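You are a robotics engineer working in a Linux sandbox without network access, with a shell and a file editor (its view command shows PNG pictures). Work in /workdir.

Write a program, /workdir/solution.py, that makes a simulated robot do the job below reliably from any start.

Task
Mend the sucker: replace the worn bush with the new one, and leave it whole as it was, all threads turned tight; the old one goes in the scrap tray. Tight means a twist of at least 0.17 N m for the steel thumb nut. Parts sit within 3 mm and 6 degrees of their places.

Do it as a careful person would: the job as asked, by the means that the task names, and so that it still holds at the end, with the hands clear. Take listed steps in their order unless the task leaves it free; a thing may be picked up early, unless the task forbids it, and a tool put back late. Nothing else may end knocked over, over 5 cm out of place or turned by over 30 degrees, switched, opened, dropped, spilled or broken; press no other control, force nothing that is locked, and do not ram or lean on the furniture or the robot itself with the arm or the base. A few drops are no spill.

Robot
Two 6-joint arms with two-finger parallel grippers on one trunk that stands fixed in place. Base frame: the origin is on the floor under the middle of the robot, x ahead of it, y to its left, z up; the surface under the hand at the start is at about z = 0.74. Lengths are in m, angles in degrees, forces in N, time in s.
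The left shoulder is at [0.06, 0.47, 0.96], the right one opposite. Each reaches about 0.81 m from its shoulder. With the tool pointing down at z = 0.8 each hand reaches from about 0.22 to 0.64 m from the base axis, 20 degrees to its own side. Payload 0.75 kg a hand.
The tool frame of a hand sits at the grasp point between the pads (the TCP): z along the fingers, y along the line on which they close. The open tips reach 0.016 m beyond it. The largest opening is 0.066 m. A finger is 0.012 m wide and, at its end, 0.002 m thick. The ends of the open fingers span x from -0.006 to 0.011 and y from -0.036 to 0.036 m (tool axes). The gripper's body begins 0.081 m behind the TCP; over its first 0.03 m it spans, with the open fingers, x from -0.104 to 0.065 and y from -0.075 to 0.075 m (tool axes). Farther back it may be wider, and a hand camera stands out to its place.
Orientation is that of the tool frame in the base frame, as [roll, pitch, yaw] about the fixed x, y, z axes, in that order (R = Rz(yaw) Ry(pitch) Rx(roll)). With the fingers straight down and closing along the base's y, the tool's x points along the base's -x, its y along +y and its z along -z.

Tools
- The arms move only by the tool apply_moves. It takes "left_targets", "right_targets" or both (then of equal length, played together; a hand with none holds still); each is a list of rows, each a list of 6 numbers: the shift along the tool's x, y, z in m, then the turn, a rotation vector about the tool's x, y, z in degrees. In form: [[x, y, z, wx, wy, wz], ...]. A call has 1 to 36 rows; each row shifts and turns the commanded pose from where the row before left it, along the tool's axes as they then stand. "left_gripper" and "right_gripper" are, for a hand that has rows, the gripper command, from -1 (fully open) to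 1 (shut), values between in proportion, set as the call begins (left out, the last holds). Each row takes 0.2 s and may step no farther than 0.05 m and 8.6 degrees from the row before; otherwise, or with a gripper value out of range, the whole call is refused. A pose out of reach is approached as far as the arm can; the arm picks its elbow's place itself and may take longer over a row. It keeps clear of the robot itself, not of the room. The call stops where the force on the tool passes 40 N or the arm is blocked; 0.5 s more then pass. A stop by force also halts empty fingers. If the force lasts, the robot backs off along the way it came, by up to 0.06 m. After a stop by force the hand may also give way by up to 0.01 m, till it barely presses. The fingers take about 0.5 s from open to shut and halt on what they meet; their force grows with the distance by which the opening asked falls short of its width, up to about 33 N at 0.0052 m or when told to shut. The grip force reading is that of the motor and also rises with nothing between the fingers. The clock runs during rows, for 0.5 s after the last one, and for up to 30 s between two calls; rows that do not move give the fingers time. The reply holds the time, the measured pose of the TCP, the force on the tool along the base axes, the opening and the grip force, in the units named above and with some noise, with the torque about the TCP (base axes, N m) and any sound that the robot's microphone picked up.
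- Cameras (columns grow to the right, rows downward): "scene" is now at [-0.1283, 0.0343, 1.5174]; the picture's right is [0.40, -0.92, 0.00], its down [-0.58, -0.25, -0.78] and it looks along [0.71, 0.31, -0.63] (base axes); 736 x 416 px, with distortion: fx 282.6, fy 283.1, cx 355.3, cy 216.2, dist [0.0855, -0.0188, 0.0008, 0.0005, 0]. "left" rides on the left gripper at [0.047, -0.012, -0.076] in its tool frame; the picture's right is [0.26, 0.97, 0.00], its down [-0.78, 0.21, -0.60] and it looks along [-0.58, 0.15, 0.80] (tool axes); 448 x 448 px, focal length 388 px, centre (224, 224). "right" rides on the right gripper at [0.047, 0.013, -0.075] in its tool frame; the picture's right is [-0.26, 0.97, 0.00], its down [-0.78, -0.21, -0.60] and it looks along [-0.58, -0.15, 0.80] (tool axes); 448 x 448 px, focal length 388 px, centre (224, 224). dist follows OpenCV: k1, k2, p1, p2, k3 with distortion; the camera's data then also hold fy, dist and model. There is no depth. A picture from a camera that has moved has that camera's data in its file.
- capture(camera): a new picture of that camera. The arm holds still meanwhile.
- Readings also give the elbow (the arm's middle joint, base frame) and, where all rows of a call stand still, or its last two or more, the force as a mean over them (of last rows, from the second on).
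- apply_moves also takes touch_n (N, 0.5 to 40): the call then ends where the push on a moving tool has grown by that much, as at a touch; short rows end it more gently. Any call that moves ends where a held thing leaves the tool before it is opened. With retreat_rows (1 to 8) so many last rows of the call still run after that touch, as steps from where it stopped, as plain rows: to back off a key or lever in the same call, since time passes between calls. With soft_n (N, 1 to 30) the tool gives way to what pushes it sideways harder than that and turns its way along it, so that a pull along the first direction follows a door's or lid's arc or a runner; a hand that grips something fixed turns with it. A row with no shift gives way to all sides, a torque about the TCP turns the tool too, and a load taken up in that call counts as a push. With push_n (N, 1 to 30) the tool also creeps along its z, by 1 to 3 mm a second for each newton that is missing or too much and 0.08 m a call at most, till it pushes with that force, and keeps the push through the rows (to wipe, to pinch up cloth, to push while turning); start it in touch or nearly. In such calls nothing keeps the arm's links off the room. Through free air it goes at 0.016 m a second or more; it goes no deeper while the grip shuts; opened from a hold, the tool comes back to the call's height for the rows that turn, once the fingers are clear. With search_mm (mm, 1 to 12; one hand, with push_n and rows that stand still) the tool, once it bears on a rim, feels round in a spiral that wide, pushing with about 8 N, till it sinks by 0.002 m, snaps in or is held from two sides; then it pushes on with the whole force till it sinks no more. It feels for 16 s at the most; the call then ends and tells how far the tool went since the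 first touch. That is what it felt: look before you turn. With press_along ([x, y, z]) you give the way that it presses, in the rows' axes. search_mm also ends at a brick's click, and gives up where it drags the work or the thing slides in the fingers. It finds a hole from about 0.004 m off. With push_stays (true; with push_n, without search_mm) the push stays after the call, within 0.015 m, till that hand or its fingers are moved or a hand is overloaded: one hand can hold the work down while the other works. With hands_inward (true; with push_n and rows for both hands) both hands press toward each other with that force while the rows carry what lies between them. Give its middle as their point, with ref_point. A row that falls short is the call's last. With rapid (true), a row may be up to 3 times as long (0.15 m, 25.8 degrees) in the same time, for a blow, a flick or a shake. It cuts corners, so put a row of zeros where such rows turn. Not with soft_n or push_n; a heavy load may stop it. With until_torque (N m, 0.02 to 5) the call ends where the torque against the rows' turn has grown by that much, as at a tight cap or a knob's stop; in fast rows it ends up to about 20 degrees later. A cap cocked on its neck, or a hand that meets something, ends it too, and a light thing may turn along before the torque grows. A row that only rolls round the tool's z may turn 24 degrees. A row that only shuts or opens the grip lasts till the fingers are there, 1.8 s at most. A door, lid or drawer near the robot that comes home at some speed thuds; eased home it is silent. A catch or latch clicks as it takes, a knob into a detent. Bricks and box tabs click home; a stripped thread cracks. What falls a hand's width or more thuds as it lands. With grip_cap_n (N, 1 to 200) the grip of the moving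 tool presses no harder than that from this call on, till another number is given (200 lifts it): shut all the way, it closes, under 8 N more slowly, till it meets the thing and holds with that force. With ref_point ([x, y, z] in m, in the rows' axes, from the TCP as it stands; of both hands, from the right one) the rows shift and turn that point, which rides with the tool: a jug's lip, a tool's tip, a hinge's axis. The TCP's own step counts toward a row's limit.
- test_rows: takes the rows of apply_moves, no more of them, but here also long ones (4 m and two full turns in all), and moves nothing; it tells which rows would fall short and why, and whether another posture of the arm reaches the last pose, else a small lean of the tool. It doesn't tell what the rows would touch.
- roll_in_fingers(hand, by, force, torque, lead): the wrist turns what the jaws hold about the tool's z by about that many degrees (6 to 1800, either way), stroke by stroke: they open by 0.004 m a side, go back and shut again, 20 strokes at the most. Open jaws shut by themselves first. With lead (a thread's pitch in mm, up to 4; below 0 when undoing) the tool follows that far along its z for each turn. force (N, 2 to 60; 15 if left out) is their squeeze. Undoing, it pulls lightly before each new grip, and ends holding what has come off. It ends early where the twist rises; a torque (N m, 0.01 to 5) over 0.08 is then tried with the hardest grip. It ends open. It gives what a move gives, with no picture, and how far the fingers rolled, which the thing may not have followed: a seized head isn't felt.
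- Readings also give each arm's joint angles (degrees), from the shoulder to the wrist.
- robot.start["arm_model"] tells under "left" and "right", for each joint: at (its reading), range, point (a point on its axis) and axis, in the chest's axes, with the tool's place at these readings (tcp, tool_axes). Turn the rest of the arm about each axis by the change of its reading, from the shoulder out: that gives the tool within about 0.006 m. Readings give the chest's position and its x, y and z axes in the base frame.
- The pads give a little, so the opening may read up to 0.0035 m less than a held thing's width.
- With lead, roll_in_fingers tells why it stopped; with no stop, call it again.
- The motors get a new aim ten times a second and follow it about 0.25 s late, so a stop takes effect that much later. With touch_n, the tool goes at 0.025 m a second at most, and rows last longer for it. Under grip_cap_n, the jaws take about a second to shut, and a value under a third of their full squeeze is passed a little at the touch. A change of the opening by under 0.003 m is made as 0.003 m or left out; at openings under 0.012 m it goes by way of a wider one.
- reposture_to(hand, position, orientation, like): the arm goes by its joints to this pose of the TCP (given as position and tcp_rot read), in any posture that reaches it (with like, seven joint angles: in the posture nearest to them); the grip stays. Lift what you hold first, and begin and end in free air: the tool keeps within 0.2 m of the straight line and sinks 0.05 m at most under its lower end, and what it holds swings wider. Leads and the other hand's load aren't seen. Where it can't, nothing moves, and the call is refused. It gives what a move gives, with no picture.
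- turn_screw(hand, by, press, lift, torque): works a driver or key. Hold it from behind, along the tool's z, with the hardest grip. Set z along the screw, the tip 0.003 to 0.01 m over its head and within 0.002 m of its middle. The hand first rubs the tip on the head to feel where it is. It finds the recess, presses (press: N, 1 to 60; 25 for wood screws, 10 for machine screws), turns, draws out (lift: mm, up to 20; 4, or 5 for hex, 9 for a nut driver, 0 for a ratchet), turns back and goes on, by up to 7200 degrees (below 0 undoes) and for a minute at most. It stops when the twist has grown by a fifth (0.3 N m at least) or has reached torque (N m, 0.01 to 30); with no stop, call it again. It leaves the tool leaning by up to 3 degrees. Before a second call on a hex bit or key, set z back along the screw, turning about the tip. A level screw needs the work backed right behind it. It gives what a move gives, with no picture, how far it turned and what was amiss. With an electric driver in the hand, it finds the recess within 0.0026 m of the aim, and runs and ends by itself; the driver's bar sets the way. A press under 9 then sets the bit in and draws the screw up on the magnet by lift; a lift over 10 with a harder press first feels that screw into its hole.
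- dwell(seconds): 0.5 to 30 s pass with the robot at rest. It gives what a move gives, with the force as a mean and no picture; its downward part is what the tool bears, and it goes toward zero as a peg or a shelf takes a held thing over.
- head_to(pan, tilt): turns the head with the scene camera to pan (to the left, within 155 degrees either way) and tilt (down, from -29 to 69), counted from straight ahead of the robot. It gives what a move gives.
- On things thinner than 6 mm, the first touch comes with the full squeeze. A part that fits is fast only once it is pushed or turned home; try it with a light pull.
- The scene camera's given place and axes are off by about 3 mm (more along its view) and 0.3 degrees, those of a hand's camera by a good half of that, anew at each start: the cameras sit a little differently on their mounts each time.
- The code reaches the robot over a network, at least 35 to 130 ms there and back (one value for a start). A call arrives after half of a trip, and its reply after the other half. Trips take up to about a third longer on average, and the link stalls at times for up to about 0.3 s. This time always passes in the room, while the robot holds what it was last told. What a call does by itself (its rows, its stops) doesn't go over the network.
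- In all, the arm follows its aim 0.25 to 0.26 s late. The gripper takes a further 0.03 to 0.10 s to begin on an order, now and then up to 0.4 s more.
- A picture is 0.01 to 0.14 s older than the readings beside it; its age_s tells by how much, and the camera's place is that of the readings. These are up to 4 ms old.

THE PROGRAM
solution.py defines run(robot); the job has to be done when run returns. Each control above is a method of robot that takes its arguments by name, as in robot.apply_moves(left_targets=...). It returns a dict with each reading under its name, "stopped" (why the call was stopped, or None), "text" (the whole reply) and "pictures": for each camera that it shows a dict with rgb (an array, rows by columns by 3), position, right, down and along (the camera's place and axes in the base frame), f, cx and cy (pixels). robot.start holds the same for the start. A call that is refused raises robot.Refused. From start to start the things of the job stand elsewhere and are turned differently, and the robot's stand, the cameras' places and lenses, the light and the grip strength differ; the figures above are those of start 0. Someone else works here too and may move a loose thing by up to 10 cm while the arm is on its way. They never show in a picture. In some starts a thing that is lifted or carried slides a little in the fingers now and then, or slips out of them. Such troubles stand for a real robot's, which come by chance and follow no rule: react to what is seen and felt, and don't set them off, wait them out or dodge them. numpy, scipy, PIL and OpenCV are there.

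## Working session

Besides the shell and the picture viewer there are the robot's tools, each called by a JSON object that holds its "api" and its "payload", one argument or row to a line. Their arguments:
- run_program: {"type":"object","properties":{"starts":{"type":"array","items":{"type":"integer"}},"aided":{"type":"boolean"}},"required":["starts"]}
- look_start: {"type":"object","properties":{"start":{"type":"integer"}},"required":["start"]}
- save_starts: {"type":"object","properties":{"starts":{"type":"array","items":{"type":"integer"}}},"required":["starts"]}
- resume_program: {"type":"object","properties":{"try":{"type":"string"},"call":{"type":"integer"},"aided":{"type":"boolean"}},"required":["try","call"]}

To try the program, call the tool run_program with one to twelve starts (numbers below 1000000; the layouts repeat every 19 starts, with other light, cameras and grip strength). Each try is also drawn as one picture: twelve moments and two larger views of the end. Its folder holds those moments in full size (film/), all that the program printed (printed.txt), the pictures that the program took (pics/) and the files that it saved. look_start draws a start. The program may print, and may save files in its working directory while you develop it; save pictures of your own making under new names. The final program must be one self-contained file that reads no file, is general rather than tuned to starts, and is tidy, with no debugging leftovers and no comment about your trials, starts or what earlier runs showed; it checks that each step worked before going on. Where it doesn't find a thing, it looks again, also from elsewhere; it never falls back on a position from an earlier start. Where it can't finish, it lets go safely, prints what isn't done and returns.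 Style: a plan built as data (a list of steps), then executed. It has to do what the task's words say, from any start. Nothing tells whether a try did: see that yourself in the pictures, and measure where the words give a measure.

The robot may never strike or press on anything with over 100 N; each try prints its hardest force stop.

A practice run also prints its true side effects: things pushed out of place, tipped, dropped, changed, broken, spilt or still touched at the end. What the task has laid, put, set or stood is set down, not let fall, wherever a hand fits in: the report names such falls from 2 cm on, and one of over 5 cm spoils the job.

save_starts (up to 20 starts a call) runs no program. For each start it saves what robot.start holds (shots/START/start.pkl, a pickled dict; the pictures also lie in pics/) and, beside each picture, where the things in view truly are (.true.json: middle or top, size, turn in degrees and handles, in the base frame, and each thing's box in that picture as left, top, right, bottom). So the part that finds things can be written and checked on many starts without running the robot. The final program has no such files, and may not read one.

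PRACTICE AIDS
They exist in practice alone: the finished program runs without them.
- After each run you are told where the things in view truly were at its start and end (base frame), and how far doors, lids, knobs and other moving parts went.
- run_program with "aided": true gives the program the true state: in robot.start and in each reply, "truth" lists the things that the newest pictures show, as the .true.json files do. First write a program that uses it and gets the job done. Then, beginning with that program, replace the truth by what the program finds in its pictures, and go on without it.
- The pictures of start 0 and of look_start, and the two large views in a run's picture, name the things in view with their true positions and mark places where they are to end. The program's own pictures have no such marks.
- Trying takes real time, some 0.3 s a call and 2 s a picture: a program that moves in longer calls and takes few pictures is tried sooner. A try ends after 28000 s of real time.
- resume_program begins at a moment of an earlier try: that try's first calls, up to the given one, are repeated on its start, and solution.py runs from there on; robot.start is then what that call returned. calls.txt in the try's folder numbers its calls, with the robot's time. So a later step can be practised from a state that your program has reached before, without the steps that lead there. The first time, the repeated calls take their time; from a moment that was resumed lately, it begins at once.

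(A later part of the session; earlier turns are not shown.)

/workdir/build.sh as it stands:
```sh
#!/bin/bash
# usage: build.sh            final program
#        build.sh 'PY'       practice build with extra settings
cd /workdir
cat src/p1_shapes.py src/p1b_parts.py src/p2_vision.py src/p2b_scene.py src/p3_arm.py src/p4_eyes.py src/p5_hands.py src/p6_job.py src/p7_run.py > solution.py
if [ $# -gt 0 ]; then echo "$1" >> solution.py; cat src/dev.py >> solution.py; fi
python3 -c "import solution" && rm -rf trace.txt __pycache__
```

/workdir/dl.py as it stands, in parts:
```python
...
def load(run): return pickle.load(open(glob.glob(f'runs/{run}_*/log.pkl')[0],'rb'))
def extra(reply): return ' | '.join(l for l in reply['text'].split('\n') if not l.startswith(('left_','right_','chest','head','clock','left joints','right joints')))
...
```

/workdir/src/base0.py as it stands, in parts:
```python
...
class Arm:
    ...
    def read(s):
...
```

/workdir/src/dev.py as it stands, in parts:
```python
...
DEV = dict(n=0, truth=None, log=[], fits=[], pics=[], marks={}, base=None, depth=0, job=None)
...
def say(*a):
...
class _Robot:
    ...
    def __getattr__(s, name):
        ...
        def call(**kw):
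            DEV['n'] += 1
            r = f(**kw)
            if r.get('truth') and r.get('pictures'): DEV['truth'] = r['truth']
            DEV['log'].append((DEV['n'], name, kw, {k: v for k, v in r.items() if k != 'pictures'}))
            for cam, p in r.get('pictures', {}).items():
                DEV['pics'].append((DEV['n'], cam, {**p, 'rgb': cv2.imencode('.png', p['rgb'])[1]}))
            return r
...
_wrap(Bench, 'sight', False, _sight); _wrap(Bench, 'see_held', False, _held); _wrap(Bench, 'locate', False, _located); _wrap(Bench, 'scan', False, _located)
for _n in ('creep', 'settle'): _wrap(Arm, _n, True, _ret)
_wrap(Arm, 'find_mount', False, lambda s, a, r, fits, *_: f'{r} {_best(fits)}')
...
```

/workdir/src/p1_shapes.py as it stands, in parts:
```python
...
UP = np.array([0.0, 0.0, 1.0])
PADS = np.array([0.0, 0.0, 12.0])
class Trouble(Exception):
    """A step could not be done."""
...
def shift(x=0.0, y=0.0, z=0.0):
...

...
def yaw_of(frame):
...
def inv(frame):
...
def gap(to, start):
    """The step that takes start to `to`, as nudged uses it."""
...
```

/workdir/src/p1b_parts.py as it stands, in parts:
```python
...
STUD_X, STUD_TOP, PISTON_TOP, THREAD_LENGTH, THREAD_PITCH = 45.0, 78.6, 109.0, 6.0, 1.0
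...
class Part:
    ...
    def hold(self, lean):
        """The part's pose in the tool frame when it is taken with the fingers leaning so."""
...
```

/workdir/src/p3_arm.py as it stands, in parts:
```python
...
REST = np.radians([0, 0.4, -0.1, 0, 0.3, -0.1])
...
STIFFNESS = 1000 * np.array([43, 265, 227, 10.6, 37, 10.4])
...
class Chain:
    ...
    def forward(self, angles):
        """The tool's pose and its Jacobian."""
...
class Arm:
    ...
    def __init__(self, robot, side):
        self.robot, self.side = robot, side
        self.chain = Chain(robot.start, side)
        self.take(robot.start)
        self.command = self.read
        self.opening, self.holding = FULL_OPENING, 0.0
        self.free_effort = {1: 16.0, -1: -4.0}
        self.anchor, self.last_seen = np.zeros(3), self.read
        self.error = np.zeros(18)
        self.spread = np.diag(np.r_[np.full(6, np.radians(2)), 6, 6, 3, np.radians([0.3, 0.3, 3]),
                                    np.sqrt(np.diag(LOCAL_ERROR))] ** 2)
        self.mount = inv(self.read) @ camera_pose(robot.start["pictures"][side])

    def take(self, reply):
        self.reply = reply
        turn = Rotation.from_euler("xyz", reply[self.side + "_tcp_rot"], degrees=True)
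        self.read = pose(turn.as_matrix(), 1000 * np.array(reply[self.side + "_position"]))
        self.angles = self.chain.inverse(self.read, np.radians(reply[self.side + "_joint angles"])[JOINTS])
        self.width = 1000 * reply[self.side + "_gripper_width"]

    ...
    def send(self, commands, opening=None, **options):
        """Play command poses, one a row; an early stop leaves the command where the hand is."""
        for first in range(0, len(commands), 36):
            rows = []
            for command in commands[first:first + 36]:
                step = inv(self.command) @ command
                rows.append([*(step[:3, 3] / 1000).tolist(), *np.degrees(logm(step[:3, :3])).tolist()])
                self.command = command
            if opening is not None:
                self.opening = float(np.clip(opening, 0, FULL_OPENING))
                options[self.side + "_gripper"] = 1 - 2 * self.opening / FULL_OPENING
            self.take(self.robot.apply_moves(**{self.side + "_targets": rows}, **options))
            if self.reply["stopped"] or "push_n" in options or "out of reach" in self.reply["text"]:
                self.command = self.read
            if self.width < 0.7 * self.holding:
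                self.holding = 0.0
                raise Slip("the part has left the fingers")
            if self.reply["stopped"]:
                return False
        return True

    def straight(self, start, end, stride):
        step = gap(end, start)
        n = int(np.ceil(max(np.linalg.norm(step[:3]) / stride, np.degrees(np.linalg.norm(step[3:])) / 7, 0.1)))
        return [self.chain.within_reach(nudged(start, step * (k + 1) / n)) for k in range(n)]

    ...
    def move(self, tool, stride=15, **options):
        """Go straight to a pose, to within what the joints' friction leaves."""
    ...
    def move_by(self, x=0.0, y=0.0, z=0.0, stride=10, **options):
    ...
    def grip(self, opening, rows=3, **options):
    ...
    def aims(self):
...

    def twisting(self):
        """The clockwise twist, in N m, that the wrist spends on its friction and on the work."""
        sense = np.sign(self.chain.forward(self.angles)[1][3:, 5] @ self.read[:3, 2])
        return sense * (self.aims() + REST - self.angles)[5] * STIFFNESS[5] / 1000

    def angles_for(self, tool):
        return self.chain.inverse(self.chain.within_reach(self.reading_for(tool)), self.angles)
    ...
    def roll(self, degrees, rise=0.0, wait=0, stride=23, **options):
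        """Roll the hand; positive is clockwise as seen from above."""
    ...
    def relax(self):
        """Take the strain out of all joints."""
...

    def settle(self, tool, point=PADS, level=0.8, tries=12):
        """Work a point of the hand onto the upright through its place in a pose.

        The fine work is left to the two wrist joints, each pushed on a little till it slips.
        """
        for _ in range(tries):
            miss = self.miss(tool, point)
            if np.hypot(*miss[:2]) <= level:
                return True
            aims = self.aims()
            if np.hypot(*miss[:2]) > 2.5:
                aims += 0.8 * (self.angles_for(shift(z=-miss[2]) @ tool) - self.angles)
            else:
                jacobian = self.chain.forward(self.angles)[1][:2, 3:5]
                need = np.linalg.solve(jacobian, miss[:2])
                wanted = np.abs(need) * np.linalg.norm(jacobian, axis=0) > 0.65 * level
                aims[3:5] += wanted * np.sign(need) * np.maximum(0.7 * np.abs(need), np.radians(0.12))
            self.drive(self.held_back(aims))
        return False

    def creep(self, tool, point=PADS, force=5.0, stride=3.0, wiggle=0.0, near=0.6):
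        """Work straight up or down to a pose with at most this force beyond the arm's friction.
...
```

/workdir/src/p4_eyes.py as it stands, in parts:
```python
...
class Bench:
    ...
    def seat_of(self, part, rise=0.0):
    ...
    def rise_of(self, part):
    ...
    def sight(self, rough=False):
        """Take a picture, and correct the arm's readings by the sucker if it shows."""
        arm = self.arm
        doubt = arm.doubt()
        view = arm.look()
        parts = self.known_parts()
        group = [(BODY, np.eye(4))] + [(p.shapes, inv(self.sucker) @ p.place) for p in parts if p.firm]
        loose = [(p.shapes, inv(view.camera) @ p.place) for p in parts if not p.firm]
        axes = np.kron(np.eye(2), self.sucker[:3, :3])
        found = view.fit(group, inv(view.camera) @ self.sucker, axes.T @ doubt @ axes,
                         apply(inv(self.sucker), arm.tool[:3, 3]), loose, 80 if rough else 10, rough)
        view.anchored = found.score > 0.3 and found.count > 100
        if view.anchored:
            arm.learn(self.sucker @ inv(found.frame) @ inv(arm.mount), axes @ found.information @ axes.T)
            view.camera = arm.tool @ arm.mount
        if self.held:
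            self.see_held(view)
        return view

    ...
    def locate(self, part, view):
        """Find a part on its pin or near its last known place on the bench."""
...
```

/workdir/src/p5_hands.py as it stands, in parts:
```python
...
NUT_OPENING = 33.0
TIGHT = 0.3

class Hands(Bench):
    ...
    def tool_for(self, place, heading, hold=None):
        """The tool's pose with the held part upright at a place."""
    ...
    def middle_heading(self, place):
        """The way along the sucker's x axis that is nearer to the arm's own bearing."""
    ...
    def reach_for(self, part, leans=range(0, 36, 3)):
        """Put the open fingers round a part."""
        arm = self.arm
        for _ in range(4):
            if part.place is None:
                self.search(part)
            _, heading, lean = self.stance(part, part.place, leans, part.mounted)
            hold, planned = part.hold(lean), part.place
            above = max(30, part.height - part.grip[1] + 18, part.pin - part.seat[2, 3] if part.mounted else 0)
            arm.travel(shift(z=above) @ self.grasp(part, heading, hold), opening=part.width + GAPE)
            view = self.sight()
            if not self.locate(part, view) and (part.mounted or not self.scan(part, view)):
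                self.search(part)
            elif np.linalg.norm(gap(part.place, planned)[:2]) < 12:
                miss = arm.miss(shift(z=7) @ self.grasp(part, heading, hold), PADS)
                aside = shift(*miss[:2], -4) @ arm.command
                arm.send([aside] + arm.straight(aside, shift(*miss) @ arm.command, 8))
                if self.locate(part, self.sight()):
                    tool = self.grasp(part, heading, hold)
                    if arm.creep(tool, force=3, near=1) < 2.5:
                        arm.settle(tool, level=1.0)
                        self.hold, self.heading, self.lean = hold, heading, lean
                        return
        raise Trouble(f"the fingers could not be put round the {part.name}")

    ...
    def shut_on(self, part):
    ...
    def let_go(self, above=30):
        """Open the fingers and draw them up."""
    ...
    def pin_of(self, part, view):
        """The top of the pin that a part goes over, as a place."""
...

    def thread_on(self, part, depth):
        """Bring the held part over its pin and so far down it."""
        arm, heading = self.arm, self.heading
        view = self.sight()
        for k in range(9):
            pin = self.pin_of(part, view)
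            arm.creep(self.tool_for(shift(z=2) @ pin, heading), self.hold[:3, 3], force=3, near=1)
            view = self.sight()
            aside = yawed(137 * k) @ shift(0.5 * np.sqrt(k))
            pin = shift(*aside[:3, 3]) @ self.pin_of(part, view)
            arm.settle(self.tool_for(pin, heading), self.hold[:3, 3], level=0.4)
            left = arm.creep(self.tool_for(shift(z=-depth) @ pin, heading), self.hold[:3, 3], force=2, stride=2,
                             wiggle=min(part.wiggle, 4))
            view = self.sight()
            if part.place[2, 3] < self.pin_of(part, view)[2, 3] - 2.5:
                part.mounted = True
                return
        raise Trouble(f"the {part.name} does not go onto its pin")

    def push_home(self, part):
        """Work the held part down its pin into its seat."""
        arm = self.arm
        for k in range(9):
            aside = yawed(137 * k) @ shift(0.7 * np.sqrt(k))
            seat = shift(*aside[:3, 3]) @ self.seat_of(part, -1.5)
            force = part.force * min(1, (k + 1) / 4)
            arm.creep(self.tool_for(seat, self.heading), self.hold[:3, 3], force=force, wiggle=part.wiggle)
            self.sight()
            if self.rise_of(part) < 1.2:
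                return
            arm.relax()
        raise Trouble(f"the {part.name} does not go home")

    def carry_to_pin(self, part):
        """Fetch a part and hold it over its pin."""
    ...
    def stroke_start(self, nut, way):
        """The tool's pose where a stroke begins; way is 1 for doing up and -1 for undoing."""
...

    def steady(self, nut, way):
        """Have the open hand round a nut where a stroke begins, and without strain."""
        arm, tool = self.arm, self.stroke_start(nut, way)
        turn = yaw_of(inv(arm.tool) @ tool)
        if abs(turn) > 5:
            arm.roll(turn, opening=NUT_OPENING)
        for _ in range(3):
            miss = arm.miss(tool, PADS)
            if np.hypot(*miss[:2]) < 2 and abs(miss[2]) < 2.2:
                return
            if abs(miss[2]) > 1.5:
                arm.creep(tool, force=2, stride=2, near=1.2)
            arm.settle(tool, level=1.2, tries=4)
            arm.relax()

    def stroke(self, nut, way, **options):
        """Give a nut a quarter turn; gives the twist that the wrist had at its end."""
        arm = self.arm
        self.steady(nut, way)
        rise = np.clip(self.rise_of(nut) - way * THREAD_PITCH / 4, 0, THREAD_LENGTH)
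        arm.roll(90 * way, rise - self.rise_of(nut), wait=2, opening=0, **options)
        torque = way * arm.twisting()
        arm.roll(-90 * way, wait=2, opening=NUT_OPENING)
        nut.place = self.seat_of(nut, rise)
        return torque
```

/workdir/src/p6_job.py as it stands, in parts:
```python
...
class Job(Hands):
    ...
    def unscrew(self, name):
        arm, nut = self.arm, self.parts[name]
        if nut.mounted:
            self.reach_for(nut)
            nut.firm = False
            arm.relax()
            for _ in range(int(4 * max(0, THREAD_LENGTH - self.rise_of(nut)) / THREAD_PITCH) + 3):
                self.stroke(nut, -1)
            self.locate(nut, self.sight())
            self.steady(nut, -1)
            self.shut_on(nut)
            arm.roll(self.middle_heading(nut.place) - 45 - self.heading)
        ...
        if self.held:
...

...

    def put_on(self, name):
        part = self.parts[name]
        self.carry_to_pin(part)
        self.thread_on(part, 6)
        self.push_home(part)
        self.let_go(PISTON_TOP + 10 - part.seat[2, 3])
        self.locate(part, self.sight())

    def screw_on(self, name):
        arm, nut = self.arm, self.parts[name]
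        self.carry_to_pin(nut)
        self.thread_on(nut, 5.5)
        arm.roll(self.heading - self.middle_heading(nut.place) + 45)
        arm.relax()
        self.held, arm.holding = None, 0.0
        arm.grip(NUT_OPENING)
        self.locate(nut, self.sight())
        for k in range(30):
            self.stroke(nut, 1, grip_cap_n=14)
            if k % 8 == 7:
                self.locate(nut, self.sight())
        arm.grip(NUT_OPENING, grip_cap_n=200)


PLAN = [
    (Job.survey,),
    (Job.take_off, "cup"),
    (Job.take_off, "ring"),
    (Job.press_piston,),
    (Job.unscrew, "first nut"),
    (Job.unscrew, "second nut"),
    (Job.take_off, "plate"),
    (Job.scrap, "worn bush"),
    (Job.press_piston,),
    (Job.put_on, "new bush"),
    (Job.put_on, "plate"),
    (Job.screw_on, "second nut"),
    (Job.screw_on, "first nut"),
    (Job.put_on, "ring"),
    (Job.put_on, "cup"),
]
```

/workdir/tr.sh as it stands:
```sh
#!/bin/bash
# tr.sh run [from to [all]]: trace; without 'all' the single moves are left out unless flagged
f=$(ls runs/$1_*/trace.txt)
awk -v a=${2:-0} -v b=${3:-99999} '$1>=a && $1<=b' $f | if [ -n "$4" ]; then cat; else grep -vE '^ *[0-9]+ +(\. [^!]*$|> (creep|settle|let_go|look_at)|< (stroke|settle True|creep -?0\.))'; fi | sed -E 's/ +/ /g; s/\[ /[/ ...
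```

{"api": "resume_program", "payload": {
  "try": "021_start0",
  "call": 733,
  "aided": true
}}

```text
start 0: the program ran to its end; ended at 947 s after 45 calls; force stops 0; side effects: lifter nut1 is still touched; picture: runs/024_start0/film.png
truly, at the start (base frame, m): sucker piston middle [0.509, 0.255, 0.802], turned -45.0 degrees; new bush middle [0.333, 0.271, 0.755], turned 20.0 degrees; blue cover plate middle [0.509, 0.255, 0.804], turned -45.0 degrees; white spacer ring middle [0.509, 0.255, 0.832], turned -45.0 degrees; steel thumb nut middle [0.477, 0.286, 0.814], turned -45.0 degrees; steel thumb nut middle [0.541, 0.223, 0.814], turned -45.0 degrees; red sucker cup middle [0.509, 0.255, 0.847], turned -45.0 degrees; worn bush middle [0.509, 0.255, 0.793], turned -45.0 degrees; scrap tray top [0.516, -0.134, 0.744], turned -56.0 degrees; scrap tray middle [0.516, -0.134, 0.752], turned -56.0 degrees
truly, at the end (base frame, m): sucker piston middle [0.509, 0.255, 0.803], turned -35.0 degrees; new bush middle [0.509, 0.255, 0.793], turned 37.0 degrees; blue cover plate middle [0.508, 0.255, 0.804], turned -45.0 degrees; white spacer ring middle [0.471, 0.373, 0.746], turned -32.0 degrees; steel thumb nut middle [0.393, 0.206, 0.746], turned -175.0 degrees; steel thumb nut middle [0.541, 0.223, 0.814], turned 53.0 degrees; red sucker cup middle [0.398, 0.347, 0.748], turned -39.0 degrees; worn bush middle [0.52, -0.126, 0.759], turned -105.0 degrees; scrap tray top [0.516, -0.134, 0.744], turned -56.0 degrees; leaflet middle [0.749, 0.534, 0.873], turned -44.0 degrees; scrap tray middle [0.516, -0.134, 0.752], turned -56.0 degrees
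start hd 177.8 tw -0.02 Tz -0.03 g 0.1   [50.0]
free cw hd 158.1 tw 0.03 Tz 0.01 g 0.0   
free ccw hd 167.8 tw -0.02 Tz 0.0 g 0.0   
shut hd 167.9 tw -0.01 Tz -0.06 g 33.1   [50.0]
0 hd 167.8 tw 0.15 Tz 0.14 g 33.4   
1 hd 167.6 tw 0.28 Tz 0.27 g 33.0   
2 hd 166.6 tw 0.28 Tz 0.24 g 32.9   
3 hd 165.6 tw 0.27 Tz 0.25 g 32.8   [50.0]
4 hd 164.3 tw 0.22 Tz 0.22 g 33.1   
5 hd 163.6 tw 0.28 Tz 0.14 g 33.6   
6 hd 162.2 tw 0.21 Tz 0.24 g 33.1   
7 hd 161.2 tw 0.20 Tz 0.17 g 33.0   [50.0]
8 hd 159.9 tw 0.15 Tz 0.1 g 33.0   
9 hd 159.1 tw 0.20 Tz 0.07 g 32.6   
10 hd 157.5 tw 0.08 Tz 0.09 g 33.7   
11 hd 156.8 tw 0.12 Tz 0.17 g 32.3   [50.0]
+10 hd 148.7 tw 0.47 Tz 0.41 g 32.7   [49.0]
+20 hd 127.1 tw 0.19 Tz 0.22 g 33.0   [48.0]
0 hd 126.8 tw -0.04 Tz 0.03 g 32.7   
-1 hd 126.8 tw -0.22 Tz -0.09 g 33.6   
-2 hd 126.9 tw -0.38 Tz -0.26 g 32.9   
-3 hd 127.3 tw -0.46 Tz -0.34 g 32.9   [48.0]
-4 hd 128.3 tw -0.47 Tz -0.36 g 32.7   
-5 hd 129.1 tw -0.50 Tz -0.37 g 33.0   
-6 hd 130.1 tw -0.50 Tz -0.4 g 33.1   
-7 hd 131.6 tw -0.40 Tz -0.41 g 33.0   [49.0]
-8 hd 132.1 tw -0.49 Tz -0.37 g 33.2   
-9 hd 133.7 tw -0.40 Tz -0.31 g 33.1   
-10 hd 134.7 tw -0.37 Tz -0.28 g 33.0   
-11 hd 135.5 tw -0.42 Tz -0.32 g 33.2   [49.0]
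-12 hd 137.1 tw -0.33 Tz -0.29 g 32.6   
-13 hd 138.1 tw -0.33 Tz -0.31 g 33.2   
-10 hd 148.5 tw -0.25 Tz -0.24 g 32.6   [49.0]
-10 hd 157.8 tw -0.38 Tz -0.23 g 32.5   [53.0]
```

```bash
cd /workdir && cat runs/024_start0/printed.txt
```

```text
start hd 177.8 tw -0.02 Tz -0.03 g 0.1   [50.0]
free cw hd 158.1 tw 0.03 Tz 0.01 g 0.0   
free ccw hd 167.8 tw -0.02 Tz 0.0 g 0.0   
shut hd 167.9 tw -0.01 Tz -0.06 g 33.1   [50.0]
0 hd 167.8 tw 0.15 Tz 0.14 g 33.4   
1 hd 167.6 tw 0.28 Tz 0.27 g 33.0   
2 hd 166.6 tw 0.28 Tz 0.24 g 32.9   
3 hd 165.6 tw 0.27 Tz 0.25 g 32.8   [50.0]
4 hd 164.3 tw 0.22 Tz 0.22 g 33.1   
5 hd 163.6 tw 0.28 Tz 0.14 g 33.6   
6 hd 162.2 tw 0.21 Tz 0.24 g 33.1   
7 hd 161.2 tw 0.20 Tz 0.17 g 33.0   [50.0]
8 hd 159.9 tw 0.15 Tz 0.1 g 33.0   
9 hd 159.1 tw 0.20 Tz 0.07 g 32.6   
10 hd 157.5 tw 0.08 Tz 0.09 g 33.7   
11 hd 156.8 tw 0.12 Tz 0.17 g 32.3   [50.0]
+10 hd 148.7 tw 0.47 Tz 0.41 g 32.7   [49.0]
+20 hd 127.1 tw 0.19 Tz 0.22 g 33.0   [48.0]
0 hd 126.8 tw -0.04 Tz 0.03 g 32.7   
-1 hd 126.8 tw -0.22 Tz -0.09 g 33.6   
-2 hd 126.9 tw -0.38 Tz -0.26 g 32.9   
-3 hd 127.3 tw -0.46 Tz -0.34 g 32.9   [48.0]
-4 hd 128.3 tw -0.47 Tz -0.36 g 32.7   
-5 hd 129.1 tw -0.50 Tz -0.37 g 33.0   
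-6 hd 130.1 tw -0.50 Tz -0.4 g 33.1   
-7 hd 131.6 tw -0.40 Tz -0.41 g 33.0   [49.0]
-8 hd 132.1 tw -0.49 Tz -0.37 g 33.2   
-9 hd 133.7 tw -0.40 Tz -0.31 g 33.1   
-10 hd 134.7 tw -0.37 Tz -0.28 g 33.0   
-11 hd 135.5 tw -0.42 Tz -0.32 g 33.2   [49.0]
-12 hd 137.1 tw -0.33 Tz -0.29 g 32.6   
-13 hd 138.1 tw -0.33 Tz -0.31 g 33.2   
-10 hd 148.5 tw -0.25 Tz -0.24 g 32.6   [49.0]
-10 hd 157.8 tw -0.38 Tz -0.23 g 32.5   [53.0]
```

```bash
cd /workdir
python3 - <<'E'
import re
def sub(path, old, new, count=1):
    s=open(path).read(); assert s.count(old)>=1, (path, old); open(path,'w').write(s.replace(old,new,count))
A='src/p3_arm.py'
sub(A,'''            if self.reply["stopped"] or "push_n" in options or "out of reach" in self.reply["text"]:
                self.command = self.read
''','''            if "push_n" in options:
                self.reset()
            elif self.reply["stopped"] or "out of reach" in self.reply["text"]:
                self.command = self.read
''')
sub(A,'''        self.reply = reply
''','''        self.reply = reply
        self.sounds += str(reply.get("heard") or "")
''')
sub(A,'''        self.take(robot.start)
''','''        self.sounds = ""
        self.take(robot.start)
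''')
sub(A,'''    def straight(self''','''    def reset(self):
        """Make the command a known one, and free of strain, after the arm has sought by itself."""
        self.command = self.chain.forward(self.angles - REST)[0]
        turn = Rotation.from_matrix(self.command[:3, :3]).as_euler("xyz", degrees=True)
        self.take(self.robot.reposture_to(hand=self.side, position=(self.command[:3, 3] / 1000).tolist(),
                                          orientation=turn.tolist(), like=self.reply[self.side + "_joint angles"]))

    def press(self, force, **options):
        """Let the arm press straight down by itself."""
        self.send([self.command] * 6, push_n=force, press_along=(-UP @ self.tool[:3, :3]).tolist(), **options)

    def straight(self''')
sub(A,'level=0.8, tries=12','level=1.5, tries=6')
sub(A,'''    def twisting(self):
        """The clockwise twist, in N m, that the wrist spends on its friction and on the work."""
        sense = np.sign(self.chain.forward(self.angles)[1][3:, 5] @ self.read[:3, 2])
        return sense * (self.aims() + REST - self.angles)[5] * STIFFNESS[5] / 1000

''','')
E4='src/p4_eyes.py'
sub(E4,'view.anchored = found.score > 0.3 and found.count > 100','view.anchored = found.score > 0.3 and found.count > 100 or found.score > 0.6 and found.count > 40 and not rough')
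H='src/p5_hands.py'
sub(H,'arm.settle(tool, level=1.0)','arm.settle(tool)')
sub(H,'TIGHT = 0.3','TIGHT = 0.2')
s=open(H).read()
a=s.index('    def thread_on'); b=s.index('    def push_home')
s=s[:a]+'''    def thread_on(self, part, depth):
        """Bring the held part down over its pin; where it bears on the pin's top, feel for the hole."""
        arm = self.arm
        for _ in range(4):
            pin = self.pin_of(part, self.sight())
            if part.place[2, 3] > pin[2, 3] + 7:
                arm.creep(self.tool_for(shift(z=4) @ pin, self.heading), self.hold[:3, 3], force=2, near=1.5)
                pin = self.pin_of(part, self.sight())
            arm.creep(self.tool_for(shift(z=-depth) @ pin, self.heading), self.hold[:3, 3], force=1, stride=2)
            pin = self.pin_of(part, self.sight())
            if part.place[2, 3] > pin[2, 3] - depth + 2 and np.linalg.norm(gap(part.place, pin)[:2]) < 4.5:
                arm.press(6, search_mm=5)
                pin = self.pin_of(part, self.sight())
            if part.place[2, 3] < pin[2, 3] - depth + 2 and np.linalg.norm(gap(part.place, pin)[:2]) < 6:
                part.mounted = True
                return
            arm.relax()
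            arm.move_by(z=25 + pin[2, 3] - part.place[2, 3], stride=6)
            arm.move(self.tool_for(shift(z=14) @ pin, self.heading), stride=5)
        raise Trouble(f"the {part.name} does not go onto its pin")

'''+s[b:]
a=s.index('    def steady')
s=s[:a]+'''    def steady(self, nut, way):
        """Have the open hand round a nut where a stroke begins, and without strain."""
        arm, tool = self.arm, self.stroke_start(nut, way)
        turn = yaw_of(inv(arm.tool) @ tool)
        if abs(turn) > 5 or arm.opening < NUT_OPENING:
            arm.roll(turn, wait=2, opening=NUT_OPENING)
        for _ in range(3):
            miss = arm.miss(tool, PADS)
            if np.hypot(*miss[:2]) < 2.5 and abs(miss[2]) < 2.5:
                return
            if abs(miss[2]) > 1.5:
                arm.creep(tool, force=2, stride=2, near=1.2)
            arm.settle(tool, tries=4)
            arm.relax()

    def stroke(self, nut, way, **options):
        """Give a nut a quarter turn; tells whether it went all the way."""
        self.steady(nut, way)
        rise = np.clip(self.rise_of(nut) - way * THREAD_PITCH / 4, 0, THREAD_LENGTH)
        free = self.arm.roll(90 * way, rise - self.rise_of(nut), wait=2, opening=0, **options)
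        nut.place = self.seat_of(nut, rise)
        return free

    def check_nut(self, nut, way):
        """Open the fingers and look how high a nut stands; gives by how much it is behind its strokes."""
        expected = self.rise_of(nut)
        self.steady(nut, way)
        if not self.locate(nut, self.sight()):
            raise Trouble(f"the {nut.name} is not on its stud")
        return way * (self.rise_of(nut) - expected)
'''
open(H,'w').write(s)
J='src/p6_job.py'
s=open(J).read()
a=s.index('    def put_on'); b=s.index('PLAN = [')
s=s[:a]+'''    def put_on(self, name):
        """Slide a part down its pin into its seat."""
        part = self.parts[name]
        self.start_on_pin(part, 6)
        self.push_home(part)
        self.let_go(PISTON_TOP + 10 - part.seat[2, 3])
        self.check_seat(part)

    def start_on_pin(self, part, depth):
        """Have a part in the fingers, and so far down its pin at least."""
        if not part.mounted:
            self.carry_to_pin(part)
            self.thread_on(part, depth)
        elif self.held is not part:
            self.reach_for(part)
            self.shut_on(part)

    def check_seat(self, part):
        if not self.locate(part, self.sight()) or self.rise_of(part) > 2.5:
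            raise Trouble(f"the {part.name} is not in its seat")
        part.place, part.firm = self.seat_of(part), part.name in ("new bush", "plate") or "nut" in part.name

    def screw_on(self, name):
        """Start a nut on its stud, run it down and turn it tight."""
        arm, nut = self.arm, self.parts[name]
        self.start_on_pin(nut, 5)
        arm.roll(self.heading - self.middle_heading(nut.place) + 45)
        arm.relax()
        self.held, arm.holding = None, 0.0
        nut.place = self.seat_of(nut, min(self.rise_of(nut), THREAD_LENGTH))
        for k in range(1, 41):
            if not self.stroke(nut, 1, until_torque=TIGHT):
                arm.relax()
                self.check_nut(nut, 1)
                if self.rise_of(nut) < 2 and not self.stroke(nut, 1, until_torque=TIGHT, stride=5):
                    arm.relax()
                    arm.grip(NUT_OPENING)
                    arm.move_by(z=30, stride=8)
                    return self.check_seat(nut)
            elif k % 12 == 0 and self.check_nut(nut, 1) > 2.3:
                raise Trouble(f"the {name} does not take the thread")
        raise Trouble(f"the {name} does not get tight")

    def snap_on(self, name):
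        """Press a part onto the piston's stem till it clicks."""
        arm, part = self.arm, self.parts[name]
        arm.sounds = ""
        self.start_on_pin(part, 4)
        for force in (8, 14, 20, 26):
            if "click" not in arm.sounds:
                arm.press(force)
                self.sight()
        self.let_go()
        self.check_seat(part)


'''+s[b:]
s=s.replace('(Job.put_on, "cup")','(Job.snap_on, "cup")')
s=s.replace('''            for _ in range(int(4 * max(0, THREAD_LENGTH - self.rise_of(nut)) / THREAD_PITCH) + 3):
                self.stroke(nut, -1)
            self.locate(nut, self.sight())
            self.steady(nut, -1)
''','''            for k in range(int(4 * max(0, THREAD_LENGTH - self.rise_of(nut)) / THREAD_PITCH) + 4):
                self.stroke(nut, -1)
                if k == 11 and self.check_nut(nut, -1) > 2.3:
                    raise Trouble(f"the {name} does not turn")
            self.check_nut(nut, -1)
''')
open(J,'w').write(s)
sub('src/dev.py',"for _n in ('creep', 'settle')","for _n in ('creep', 'settle', 'press')")
sub('src/dev.py',"            DEV['log'].append(","            if r.get('heard') or 'push_n' in kw: say('!', name, 'HEARD', r.get('heard'), r.get('stopped'), r.get('the left tool went since the first touch'), r.get('left_mean force'), 'clock', r['clock'])\n            DEV['log'].append(")
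E
./build.sh 'RESUME=("020","end",11)'
```

```text
(no output)
```

{"api": "resume_program", "payload": {
  "try": "020_start0",
  "call": 546,
  "aided": true
}}

```text
start 0: the program ran to its end; ended at 893 s after 162 calls; force stops 0; side effects: none; picture: runs/025_start0/film.png
truly, at the start (base frame, m): sucker piston middle [0.509, 0.255, 0.802], turned -45.0 degrees; new bush middle [0.333, 0.271, 0.755], turned 20.0 degrees; blue cover plate middle [0.509, 0.255, 0.804], turned -45.0 degrees; white spacer ring middle [0.509, 0.255, 0.832], turned -45.0 degrees; steel thumb nut middle [0.477, 0.286, 0.814], turned -45.0 degrees; steel thumb nut middle [0.541, 0.223, 0.814], turned -45.0 degrees; red sucker cup middle [0.509, 0.255, 0.847], turned -45.0 degrees; worn bush middle [0.509, 0.255, 0.793], turned -45.0 degrees; scrap tray top [0.516, -0.134, 0.744], turned -56.0 degrees; scrap tray middle [0.516, -0.134, 0.752], turned -56.0 degrees
truly, at the end (base frame, m): sucker piston middle [0.509, 0.255, 0.803], turned -35.0 degrees; new bush middle [0.509, 0.254, 0.793], turned 37.0 degrees; blue cover plate middle [0.51, 0.254, 0.804], turned -44.0 degrees; white spacer ring middle [0.471, 0.373, 0.746], turned -32.0 degrees; steel thumb nut middle [0.393, 0.206, 0.746], turned -175.0 degrees; steel thumb nut middle [0.541, 0.223, 0.814], turned 43.0 degrees; red sucker cup middle [0.398, 0.347, 0.748], turned -39.0 degrees; worn bush middle [0.52, -0.126, 0.759], turned -105.0 degrees; scrap tray top [0.516, -0.134, 0.744], turned -56.0 degrees; scrap tray middle [0.516, -0.134, 0.752], turned -56.0 degrees
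11 screw_on ('second nut',) @546; ^^^^^^^^^^^^^^^^^^^^^^^^^^^^^^^^^^^^^^^^
  File "solution.py", line 1518, in call
    r = f(**kw)
           ~~~~~~~~~~~~^^
Refused: row 1 steps farther than a row can; nothing moved


calls 708 pictures 8 real 159 clock 893.0
```

```bash
cd /workdir && ./tr.sh 025 564 600 all; ./tr.sh 025 600 690; ./tr.sh 025 690 720 all
```

```text
 564 < see_held second nut 0.57/72 moved [0.1 -0. -0.2] [0.1 -0.4 -0. ] foot [44.2 -0.8 82.9] tilt 0.0 | true [43. -2.] foot 83 tilt 2
 564 < sight 0.86/56 corr [0.1 -0.1 0.1] [-0.1 0.1 0. ]
 564 > creep @[45.1 0. 93.2] [-0.61 0.57 19.59] force=1 stride=2
 565 . foot [43.5 -1. 79.4] hd -30 lag [-0.1 -0.5 -0.1 0. 0.1 -0.4] eff 0.9 w 22.4 g 33 F [-3. 2. 3.] Tz -0.02 
 566 . foot [43.2 -1.1 77.6] hd -30 lag [-0.1 -0.5 -0.2 0. 0.5 -0.4] eff 1.0 w 22.4 g 33 F [-10. 5. 4.] Tz 0.05 
 567 . foot [47. -0. 76.9] hd -30 lag [-0.1 -0.6 -0.2 -0. -0.1 -0.3] eff 0.2 w 22.4 g 34 F [1. 0. 4.] Tz -0.02 
 568 . foot [46.1 0.3 73.7] hd -29 lag [-0.1 -0.5 -0.2 -0.1 -0.5 0.1] eff 0.5 w 22.4 g 33 F [-6. 4. 2.] Tz 0.01 
 568 < creep 0.10
 569 < see_held second nut 0.48/70 moved [-0.2 0.1 0.3] [0.6 -1.7 -0. ] foot [46.1 0.6 73.8] tilt 2.1 | true [45. 0.] foot 74 tilt 0
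 569 < sight 0.83/55 corr [0. 0.2 -0.2] [-0.1 -0. 0. ]
 570 . foot [46.2 -0.6 73.5] hd -89 lag [-0.1 -0.6 -0.1 -0. -0.6 0.5] eff 0.1 w 22.4 g 33 F [-4. 2. 4.] Tz 0.01 
 571 . foot [46.3 -0.5 73.4] hd -89 lag [-0. 0. -0. -0. -0. -0.2] eff 5.3 w 22.4 g 33 F [14. -7. 6.] Tz 0.01 
 572 . pads [46.3 -0.8 80.7] hd 0 lag [0. -0.1 0.2 0.1 -0.4 -0.1] eff 4.2 w 33.5 g 0 F [5. -3. 1.] Tz 0.02 
 573 . pads [45.5 -0.6 80.4] hd -89 lag [0. 0. 0. -0. -0. 0.4] eff 5.1 w 22.4 g 33 F [0. 0. 1.] Tz 0.02 
 573 < stroke True
 574 . pads [46.5 -0.7 80.2] hd -0 lag [0.1 -0.1 0.2 0.1 -0.4 -0.4] eff 4.6 w 32.4 g 0 F [-9. 5. 0.] Tz -0.04 
 575 . pads [45.8 -0.5 79.9] hd -89 lag [0.1 0. 0.1 -0.1 -0.2 0.7] eff 5.1 w 22.4 g 33 F [2. 0. 1.] Tz -0.04 
 575 < stroke True
 576 . pads [46.2 -0.7 79.8] hd -1 lag [0.1 0. 0.1 -0. -0.3 -0.4] eff 5.2 w 32.4 g 0 F [1. -1. 0.] Tz 0.01 
 577 . pads [45.1 -0.3 79.7] hd -89 lag [-0. -0.1 0.2 -0. -0.2 0.8] eff 4.6 w 22.4 g 33 F [-4. 2. 0.] Tz 0.05 
 577 < stroke True
 578 . pads [45.3 -0.5 79.8] hd -1 lag [0. -0. 0.1 -0. -0.1 -0.4] eff 5.0 w 33.5 g 0 F [-16. 8. -1.] Tz -0.02 
 579 . pads [45.1 -0.1 79.5] hd -90 lag [-0. -0.1 0.2 -0. -0.2 0.4] eff 4.4 w 22.4 g 33 F [9. -6. 6.] Tz 0.04 
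 579 < stroke True
 580 . pads [46.3 -0.6 80. ] hd -0 lag [0. -0.1 0.1 0.1 -0.2 -0.2] eff 4.7 w 33.5 g 0 F [-4. 2. 1.] Tz 0.02 
 581 . pads [45.4 -0.9 79.9] hd -90 lag [0. -0.1 0.2 0.1 -0.1 0.4] eff 4.0 w 22.4 g 33 F [-3. 1. 2.] Tz 0.05 
 581 < stroke True
 582 . pads [46.8 -0.4 79.4] hd -0 lag [0. -0.1 0.1 0. -0.5 -0.4] eff 4.6 w 33.5 g 0 F [-5. 4. 0.] Tz 0.01 
 583 . pads [45.3 -0.4 79.3] hd -89 lag [0. -0.1 0.2 -0.1 -0.2 0.7] eff 4.1 w 22.4 g 33 F [-2. 1. 2.] Tz 0.0 
 583 < stroke True
 584 . pads [46. -0.8 79.1] hd -1 lag [0. -0.1 0.2 0.1 -0.4 -0.3] eff 4.3 w 33.5 g 0 F [-9. 4. 1.] Tz -0.06 
 585 . pads [45.1 -0.6 79. ] hd -90 lag [-0. -0.2 0.3 0.1 -0.2 0.4] eff 3.7 w 22.4 g 33 F [-6. 4. 0.] Tz 0.0 
 585 < stroke True
 586 . pads [46. -0.5 79. ] hd -0 lag [0. -0.2 0.3 0.1 -0.5 -0.2] eff 3.6 w 33.5 g 0 F [3. -1. 1.] Tz -0.03 
 587 . pads [45.5 -0.6 78.7] hd -89 lag [0. -0. 0. -0. -0. 0.7] eff 5.0 w 22.4 g 33 F [-3. 2. 1.] Tz 0.02 
 587 < stroke True
 588 . pads [46.8 -0.9 78.7] hd -1 lag [0. -0.1 0.1 0.1 -0.5 -0.4] eff 4.5 w 33.5 g 0 F [3. -2. 1.] Tz -0.04 
 589 . pads [45.8 -1.1 78.4] hd -90 lag [0.1 -0.1 0.2 -0.1 -0.2 0.4] eff 4.4 w 22.4 g 32 F [-4. 1. 3.] Tz -0.01 
 589 < stroke True
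 590 . pads [47.4 -0.8 80.2] hd -0 lag [0.1 0. -0.3 0.1 0. -0.5] eff 5.1 w 33.5 g 0 F [4. -2. 2.] Tz -0.06 
 591 . pads [46.2 -1.1 79.3] hd -89 lag [0.1 -0. -0.1 -0.1 0.1 0.8] eff 4.8 w 22.4 g 33 F [3. -2. 7.] Tz 0.02 
 591 < stroke True
 592 . pads [47.2 -0.8 78.2] hd -0 lag [0.1 0. 0. 0. -0.4 -0.1] eff 5.1 w 33.5 g 0 F [9. -5. 2.] Tz 0.03 
 593 . pads [45.8 -1.1 77.6] hd -90 lag [0.1 -0. 0.2 -0.1 -0.2 0.7] eff 4.8 w 22.4 g 33 F [-8. 6. 0.] Tz 0.03 
 593 < stroke True
 594 . pads [46.8 -0.8 77.6] hd -0 lag [0.1 0. 0. 0.1 -0.4 -0.2] eff 5.3 w 32.4 g 0 F [-2. 2. -0.] Tz 0.0 
 595 . pads [45.8 -0.7 77. ] hd -90 lag [0.1 0. 0.1 -0.1 -0.3 0.7] eff 5.2 w 22.4 g 33 F [5. -4. 6.] Tz 0.09 
 595 < stroke True
 596 . pads [46.2 -0.9 77. ] hd -1 lag [0. 0. 0.1 0.1 -0.3 -0.5] eff 5.5 w 32.4 g 0 F [-6. 2. 2.] Tz 0.0 
 596 > creep @[45.5 0.1 91.8] force=2 stride=2 near=1.20
 597 . pads [45.7 1.6 76.8] hd 1 lag [-0.3 1.4 -0.2 0.5 -0.3 -0.2] eff 17.0 w 32.4 g 0 F [21. -11. -3.] Tz 0.03 
 598 . pads [47.2 1.5 81.3] hd 0 lag [-0.1 1.7 -0.6 0.2 0.3 -0.2] eff 19.5 w 32.4 g 0 F [14. -8. -4.] Tz -0.02 
 598 < creep -1.53
 598 > settle @[45.5 0.1 91.8] tries=4
 599 . pads [46.6 1.3 83.3] hd 0 lag [-0.1 1.2 -0.1 0.2 -0.4 -0.1] eff 15.4 w 32.4 g 0 F [21. -11. -3.] Tz 0.03 
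 600 . pads [46.1 1.6 83.1] hd 0 lag [-0.1 1.2 -0.1 0. -0.6 0.1] eff 15.5 w 32.4 g 0 F [20. -11. -4.] Tz 0.05 
 603 < creep -4.32
 609 < creep -2.28
 613 < settle False
 615 < sight 0.55/111 corr [-0.4 -0.1 0.1] [0.2 -0.1 0.1]
 615 < locate second nut True 0.57/105 foot [45. 0.8 71. ] mid [45. 0.6] tilt 1.6 | true [45. 0.] foot 71 tilt 0
 616 < creep -2.61
 621 < creep 1.02
 650 . pads [38.4 -0.6 76.1] hd -38 lag [0. -0.4 0.1 0. -0.3 0.1] eff 1.7 w 21.1 g 33 F [-8. 5. 6.] Tz -0.43 !stopped in row 6 (left hand): the torque
 653 < sight 0.56/139 corr [0.3 -0.1 0. ] [0. 0. -0.1]
 653 < locate second nut True 0.64/96 foot [44.9 -0.4 69.1] mid [44.9 -0.3] tilt 0.9 | true [45. 0.] foot 68 tilt 0
 654 < creep -1.30
 658 < settle False
 662 < creep 1.01
 666 < settle False
 690 . pads [151.4 39.6 154.3] hd 47 lag [0. -0.2 2.7 -2.1 -2.8 4.1] eff 3.0 w 32.7 g 0 F [2. -1. -7.] Tz 0.05 
 691 . pads [163.6 45.8 179.2] hd 49 lag [-0. -0.1 2.3 -2.4 -2.3 4.5] eff 3.7 w 32.7 g 0 F [7. -4. -4.] Tz 0.02 
 692 . pads [173.9 52.1 208.8] hd 51 lag [-0.1 -0.2 2.6 -2.6 -2.3 4.5] eff 2.7 w 32.7 g 0 F [2. -0. -5.] Tz 0.01 
 692 < creep 130.66
 692 > settle @[45.5 0.1 90.1] tries=4
 693 . pads [190.9 60.2 263.5] hd 55 lag [0. -0.5 2.9 -3.7 -2.6 5.3] eff 1.0 w 32.7 g 0 F [0. -0. -6.] Tz -0.06 
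 694 . pads [202.8 70.4 288.9] hd 58 lag [0.2 -2.5 3.6 -4.4 -2.5 5.9] eff -12.5 w 32.7 g 0 F [-19. 12. -5.] Tz 0.06 
 695 . pads [212.1 80.9 312.7] hd 61 lag [0.3 -2.5 3.6 -4.7 -2.3 6.1] eff -12.0 w 32.7 g 0 F [-20. 11. -5.] Tz 0.06 
 696 . pads [213.1 92.6 359. ] hd 66 lag [0.3 -1.4 4.4 -5.4 -2.5 6.5] eff -5.0 w 32.7 g 0 F [-1. 1. -7.] Tz -0.11 
 696 < settle False
 697 . pads [207.6 101.4 353.6] hd 69 lag [0. -1.3 4. -6. -2.4 7.6] eff -4.5 w 32.7 g 0 F [28. -17. 5.] Tz 0.09 
 698 . pads [206.3 101.1 354.9] hd -50 lag [0.1 -1.7 4.4 -6.3 -2.3 7.7] eff -6.8 w 0.0 g 25 F [-5. 3. -6.] Tz -0.13 
 698 < stroke True
 699 . pads [205.6 101.4 358.3] hd 39 lag [0.1 -1.7 3.9 -6.5 -1.9 7.3] eff -7.0 w 32.9 g 0 F [1. 0. -2.] Tz 0.11 
 699 > creep @[45.5 0.1 89.9] force=2 stride=2 near=1.20
 700 . pads [195.3 108.5 424.8] hd 52 lag [0.3 -2. 5.8 -7.5 -1.9 8.5] eff -8.8 w 32.9 g 0 F [3. -1. -5.] Tz 0.07 
 701 . pads [190.5 119.4 438.3] hd 60 lag [0.2 -2. 5.8 -8.4 -1.7 9.6] eff -9.0 w 32.9 g 0 F [12. -6. 0.] Tz 0.17 
 701 < creep 360.42
 701 > settle @[45.5 0.1 89.9] tries=4
 702 . pads [130.5 113.1 582.1] hd 85 lag [0.6 -4. 8.3 -10.1 -1.8 10.8] eff -23.6 w 32.9 g 0 F [13. -8. 4.] Tz 0.1 
 703 . pads [55.8 101.9 686.5] hd 104 lag [1.1 -5.9 11.2 -13.8 -1.2 14.2] eff -42.1 w 32.9 g 0 F [17. -10. 12.] Tz -0.14 
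 704 . pads [-110. 55.3 836.5] hd 121 lag [2.9 -7. 11.4 -16.1 0.9 14.4] eff -73.7 w 32.9 g 0 F [10. -5. 14.] Tz -0.31 
 705 . pads [-319.8 -13.7 926.5] hd 130 lag [15.2 -7.8 11.6 -25. 7.4 11.3] eff -223.6 w 32.9 g 0 F [3. -2. 11.] Tz -0.21 
 705 < settle False
 706 . pads [-352.5 -44. 916.5] hd 133 lag [21.6 -5.5 8.8 -23.3 12.2 2.4] eff -340.0 w 32.9 g 0 F [4. -1. 10.] Tz -0.24 
 706 > creep @[45.5 0.1 89.9] force=2 stride=2 near=1.20
 708 . pads [-419.9 -179.7 988.7] hd -173 lag [15.7 -5.5 16.4 -92. 32.3 155.7] eff -375.4 w 32.9 g 0 F [0. 4. -15.] Tz -0.08 !REACH
 708 Traceback (most recent call last):
```

```bash
cd /workdir && ./tr.sh 025 646 676 all; python3 - <<'E'
from dl import *
D=load('025')
for n,name,kw,r in D['log']:
    if r.get('stopped') or n in (651,): print(n,name,len(kw['left_targets']),r['stopped'],'|',extra(r))
E
```

```text
 646 . pads [45.1 -0.3 76.8] hd -90 lag [-0. 0. 0.3 0.1 -0.3 0.3] eff 5.2 w 22.1 g 33 F [-5. 3. 2.] Tz 0.0 
 646 < stroke True
 647 . pads [45.6 0.3 76.6] hd -0 lag [-0. -0. 0.4 -0. -0.6 -0.2] eff 5.0 w 33.2 g 0 F [-11. 6. 1.] Tz -0.02 
 648 . pads [45.8 -1.1 76.2] hd -90 lag [0.1 0. 0.4 0. -0.5 0.5] eff 5.2 w 22.4 g 34 F [-1. 1. 1.] Tz 0.0 
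 648 < stroke True
 649 . pads [45.9 -0.8 76.3] hd -0 lag [0.1 0. 0.4 -0.1 -0.6 -0.1] eff 5.2 w 33.2 g 0 F [-16. 9. 1.] Tz 0.01 
 650 . pads [38.4 -0.6 76.1] hd -38 lag [0. -0.4 0.1 0. -0.3 0.1] eff 1.7 w 21.1 g 33 F [-8. 5. 6.] Tz -0.43 !stopped in row 6 (left hand): the torque
 650 < stroke False
 651 . pads [38.4 -0.8 76. ] hd -37 lag [0. -0. 0.1 0. -0.1 0.7] eff 4.8 w 20.8 g 33 F [-1. 2. 8.] Tz -0.37 
 652 . pads [44.4 -0.5 75.5] hd 3 lag [0.1 -0. 0.2 0.1 -1.9 3. ] eff 4.7 w 32.7 g 0 F [8. -4. -2.] Tz 0.06 
 653 < sight 0.56/139 corr [0.3 -0.1 0. ] [0. 0. -0.1]
 653 < locate second nut True 0.64/96 foot [44.9 -0.4 69.1] mid [44.9 -0.3] tilt 0.9 | true [45. 0.] foot 68 tilt 0
 653 > creep @[45.5 0.1 90.1] force=2 stride=2 near=1.20
 654 . pads [47.4 2.4 79.4] hd 3 lag [0.2 0.5 0.9 0.1 -2.1 3.3] eff 9.4 w 32.7 g 0 F [6. -3. -5.] Tz 0.06 
 654 < creep -1.30
 654 > settle @[45.5 0.1 90.1] tries=4
 655 . pads [52.2 3.7 80.7] hd 4 lag [0.2 0.4 0.9 -0.3 -2.1 3.4] eff 8.4 w 32.7 g 0 F [2. -1. -5.] Tz -0.01 
 656 . pads [55.7 4.8 81.4] hd 5 lag [0.1 0.4 0.8 -0.4 -1.8 3.3] eff 8.5 w 32.7 g 1 F [-0. -0. -4.] Tz 0.0 
 657 . pads [58. 7.3 81.5] hd 6 lag [-0.2 0.5 0.7 -0.4 -1.9 3.2] eff 9.2 w 32.9 g 1 F [7. -4. -5.] Tz -0.02 
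 658 . pads [59.8 7.8 81.7] hd 7 lag [-0.5 0.5 0.7 -0.3 -1.7 2.8] eff 9.4 w 32.9 g 1 F [3. -1. -5.] Tz 0.0 
 658 < settle False
 659 . pads [65.8 9.9 81.9] hd 10 lag [0.1 -0. 0.1 -0.3 -1.9 3. ] eff 4.7 w 32.7 g 0 F [10. -5. -2.] Tz 0.0 
 659 > creep @[45.5 0.1 90.1] force=2 stride=2 near=1.20
 660 . pads [68.6 10. 82.2] hd 10 lag [-0.1 -1. -0.4 -0.5 -1.6 3.1] eff -3.0 w 32.7 g 0 F [4. -2. 4.] Tz -0.01 
 661 . pads [69.8 8.4 80.7] hd 11 lag [-0.2 -1.1 -0.3 -0.4 -1.6 3. ] eff -4.0 w 32.7 g 0 F [1. 0. 4.] Tz -0.05 
 662 . pads [72.7 8. 79.2] hd 12 lag [-0.1 -1. -0.4 -0.4 -1.7 3.4] eff -3.2 w 32.7 g 0 F [4. -1. 5.] Tz 0.04 
 662 < creep 1.01
 662 > settle @[45.5 0.1 90.1] tries=4
 663 . pads [72.9 8.2 79. ] hd 12 lag [-0.1 -0.9 -0.2 -0.4 -1.3 2.9] eff -2.3 w 32.7 g 0 F [-10. 6. 2.] Tz -0.04 
 664 . pads [75.1 9. 79.7] hd 13 lag [-0. -0.7 -0.3 -0.4 -1.5 3.1] eff -1.0 w 32.7 g 0 F [-4. 2. 3.] Tz 0.01 
 665 . pads [76.7 9.5 79.8] hd 13 lag [-0. -0.6 -0.2 -0.4 -1.7 3. ] eff 0.2 w 32.7 g 0 F [3. -2. 2.] Tz 0.03 
 666 . pads [77.4 11. 80.1] hd 14 lag [-0. -0.5 -0. -0.6 -1.5 3.4] eff 1.1 w 32.7 g 0 F [-2. 1. 2.] Tz 0.01 
 666 < settle False
 667 . pads [83. 14.7 81.2] hd 18 lag [0. 0. -0. -0.7 -1.7 3.8] eff 5.0 w 32.7 g 0 F [10. -5. -0.] Tz 0.04 
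 667 > creep @[45.5 0.1 90.1] force=2 stride=2 near=1.20
 668 . pads [85.1 13.8 80.6] hd 19 lag [0. -0.7 -0.6 -0.8 -1.4 3.5] eff -1.0 w 32.7 g 0 F [-3. 1. 4.] Tz -0.07 
 669 . pads [86.6 13.4 79.9] hd 20 lag [0. -0.8 -0.2 -0.9 -2. 3.6] eff -1.9 w 32.7 g 0 F [5. -2. 3.] Tz -0.03 
 670 . pads [87.9 13.1 79.5] hd 21 lag [0.1 -0.9 0.1 -0.9 -1.6 3.6] eff -2.4 w 32.7 g 0 F [-6. 4. 3.] Tz -0.01 
 671 . pads [90.5 13.9 80. ] hd 22 lag [0. -0.9 0.3 -0.9 -1.8 3.6] eff -2.7 w 32.7 g 0 F [-5. 3. 2.] Tz 0.05 
 672 . pads [92.7 14.8 79.8] hd 24 lag [0. -1. 0.6 -1.1 -2. 3.7] eff -3.2 w 32.7 g 0 F [-14. 8. 2.] Tz -0.02 
 673 . pads [96.8 15.2 81.6] hd 25 lag [0.1 -0.8 0.2 -1.1 -1.5 3.5] eff -1.7 w 32.7 g 0 F [-12. 7. 2.] Tz 0.04 
 674 . pads [99. 15.7 82.1] hd 26 lag [0.1 -0.6 -0.2 -1. -1.5 3.7] eff 0.3 w 32.7 g 0 F [-1. 0. 2.] Tz 0.06 
 675 . pads [100. 15.6 81.4] hd 27 lag [0.1 -0.4 -0.3 -0.8 -1.9 3.5] eff 1.8 w 32.7 g 0 F [9. -4. 2.] Tz -0.04 
 676 . pads [100.3 16.1 81.5] hd 28 lag [0.1 -0.2 -0.3 -0.8 -1.4 3.5] eff 3.0 w 32.7 g 0 F [3. -1. 1.] Tz 0.04 
650 apply_moves 6 stopped in row 6 (left hand): the torque grew by the amount asked; the commanded pose is now the measured one | stopped in row 6 (left hand): the torque grew by the amount asked; the commanded pose is now the measured one
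651 apply_moves 1 None | 
```

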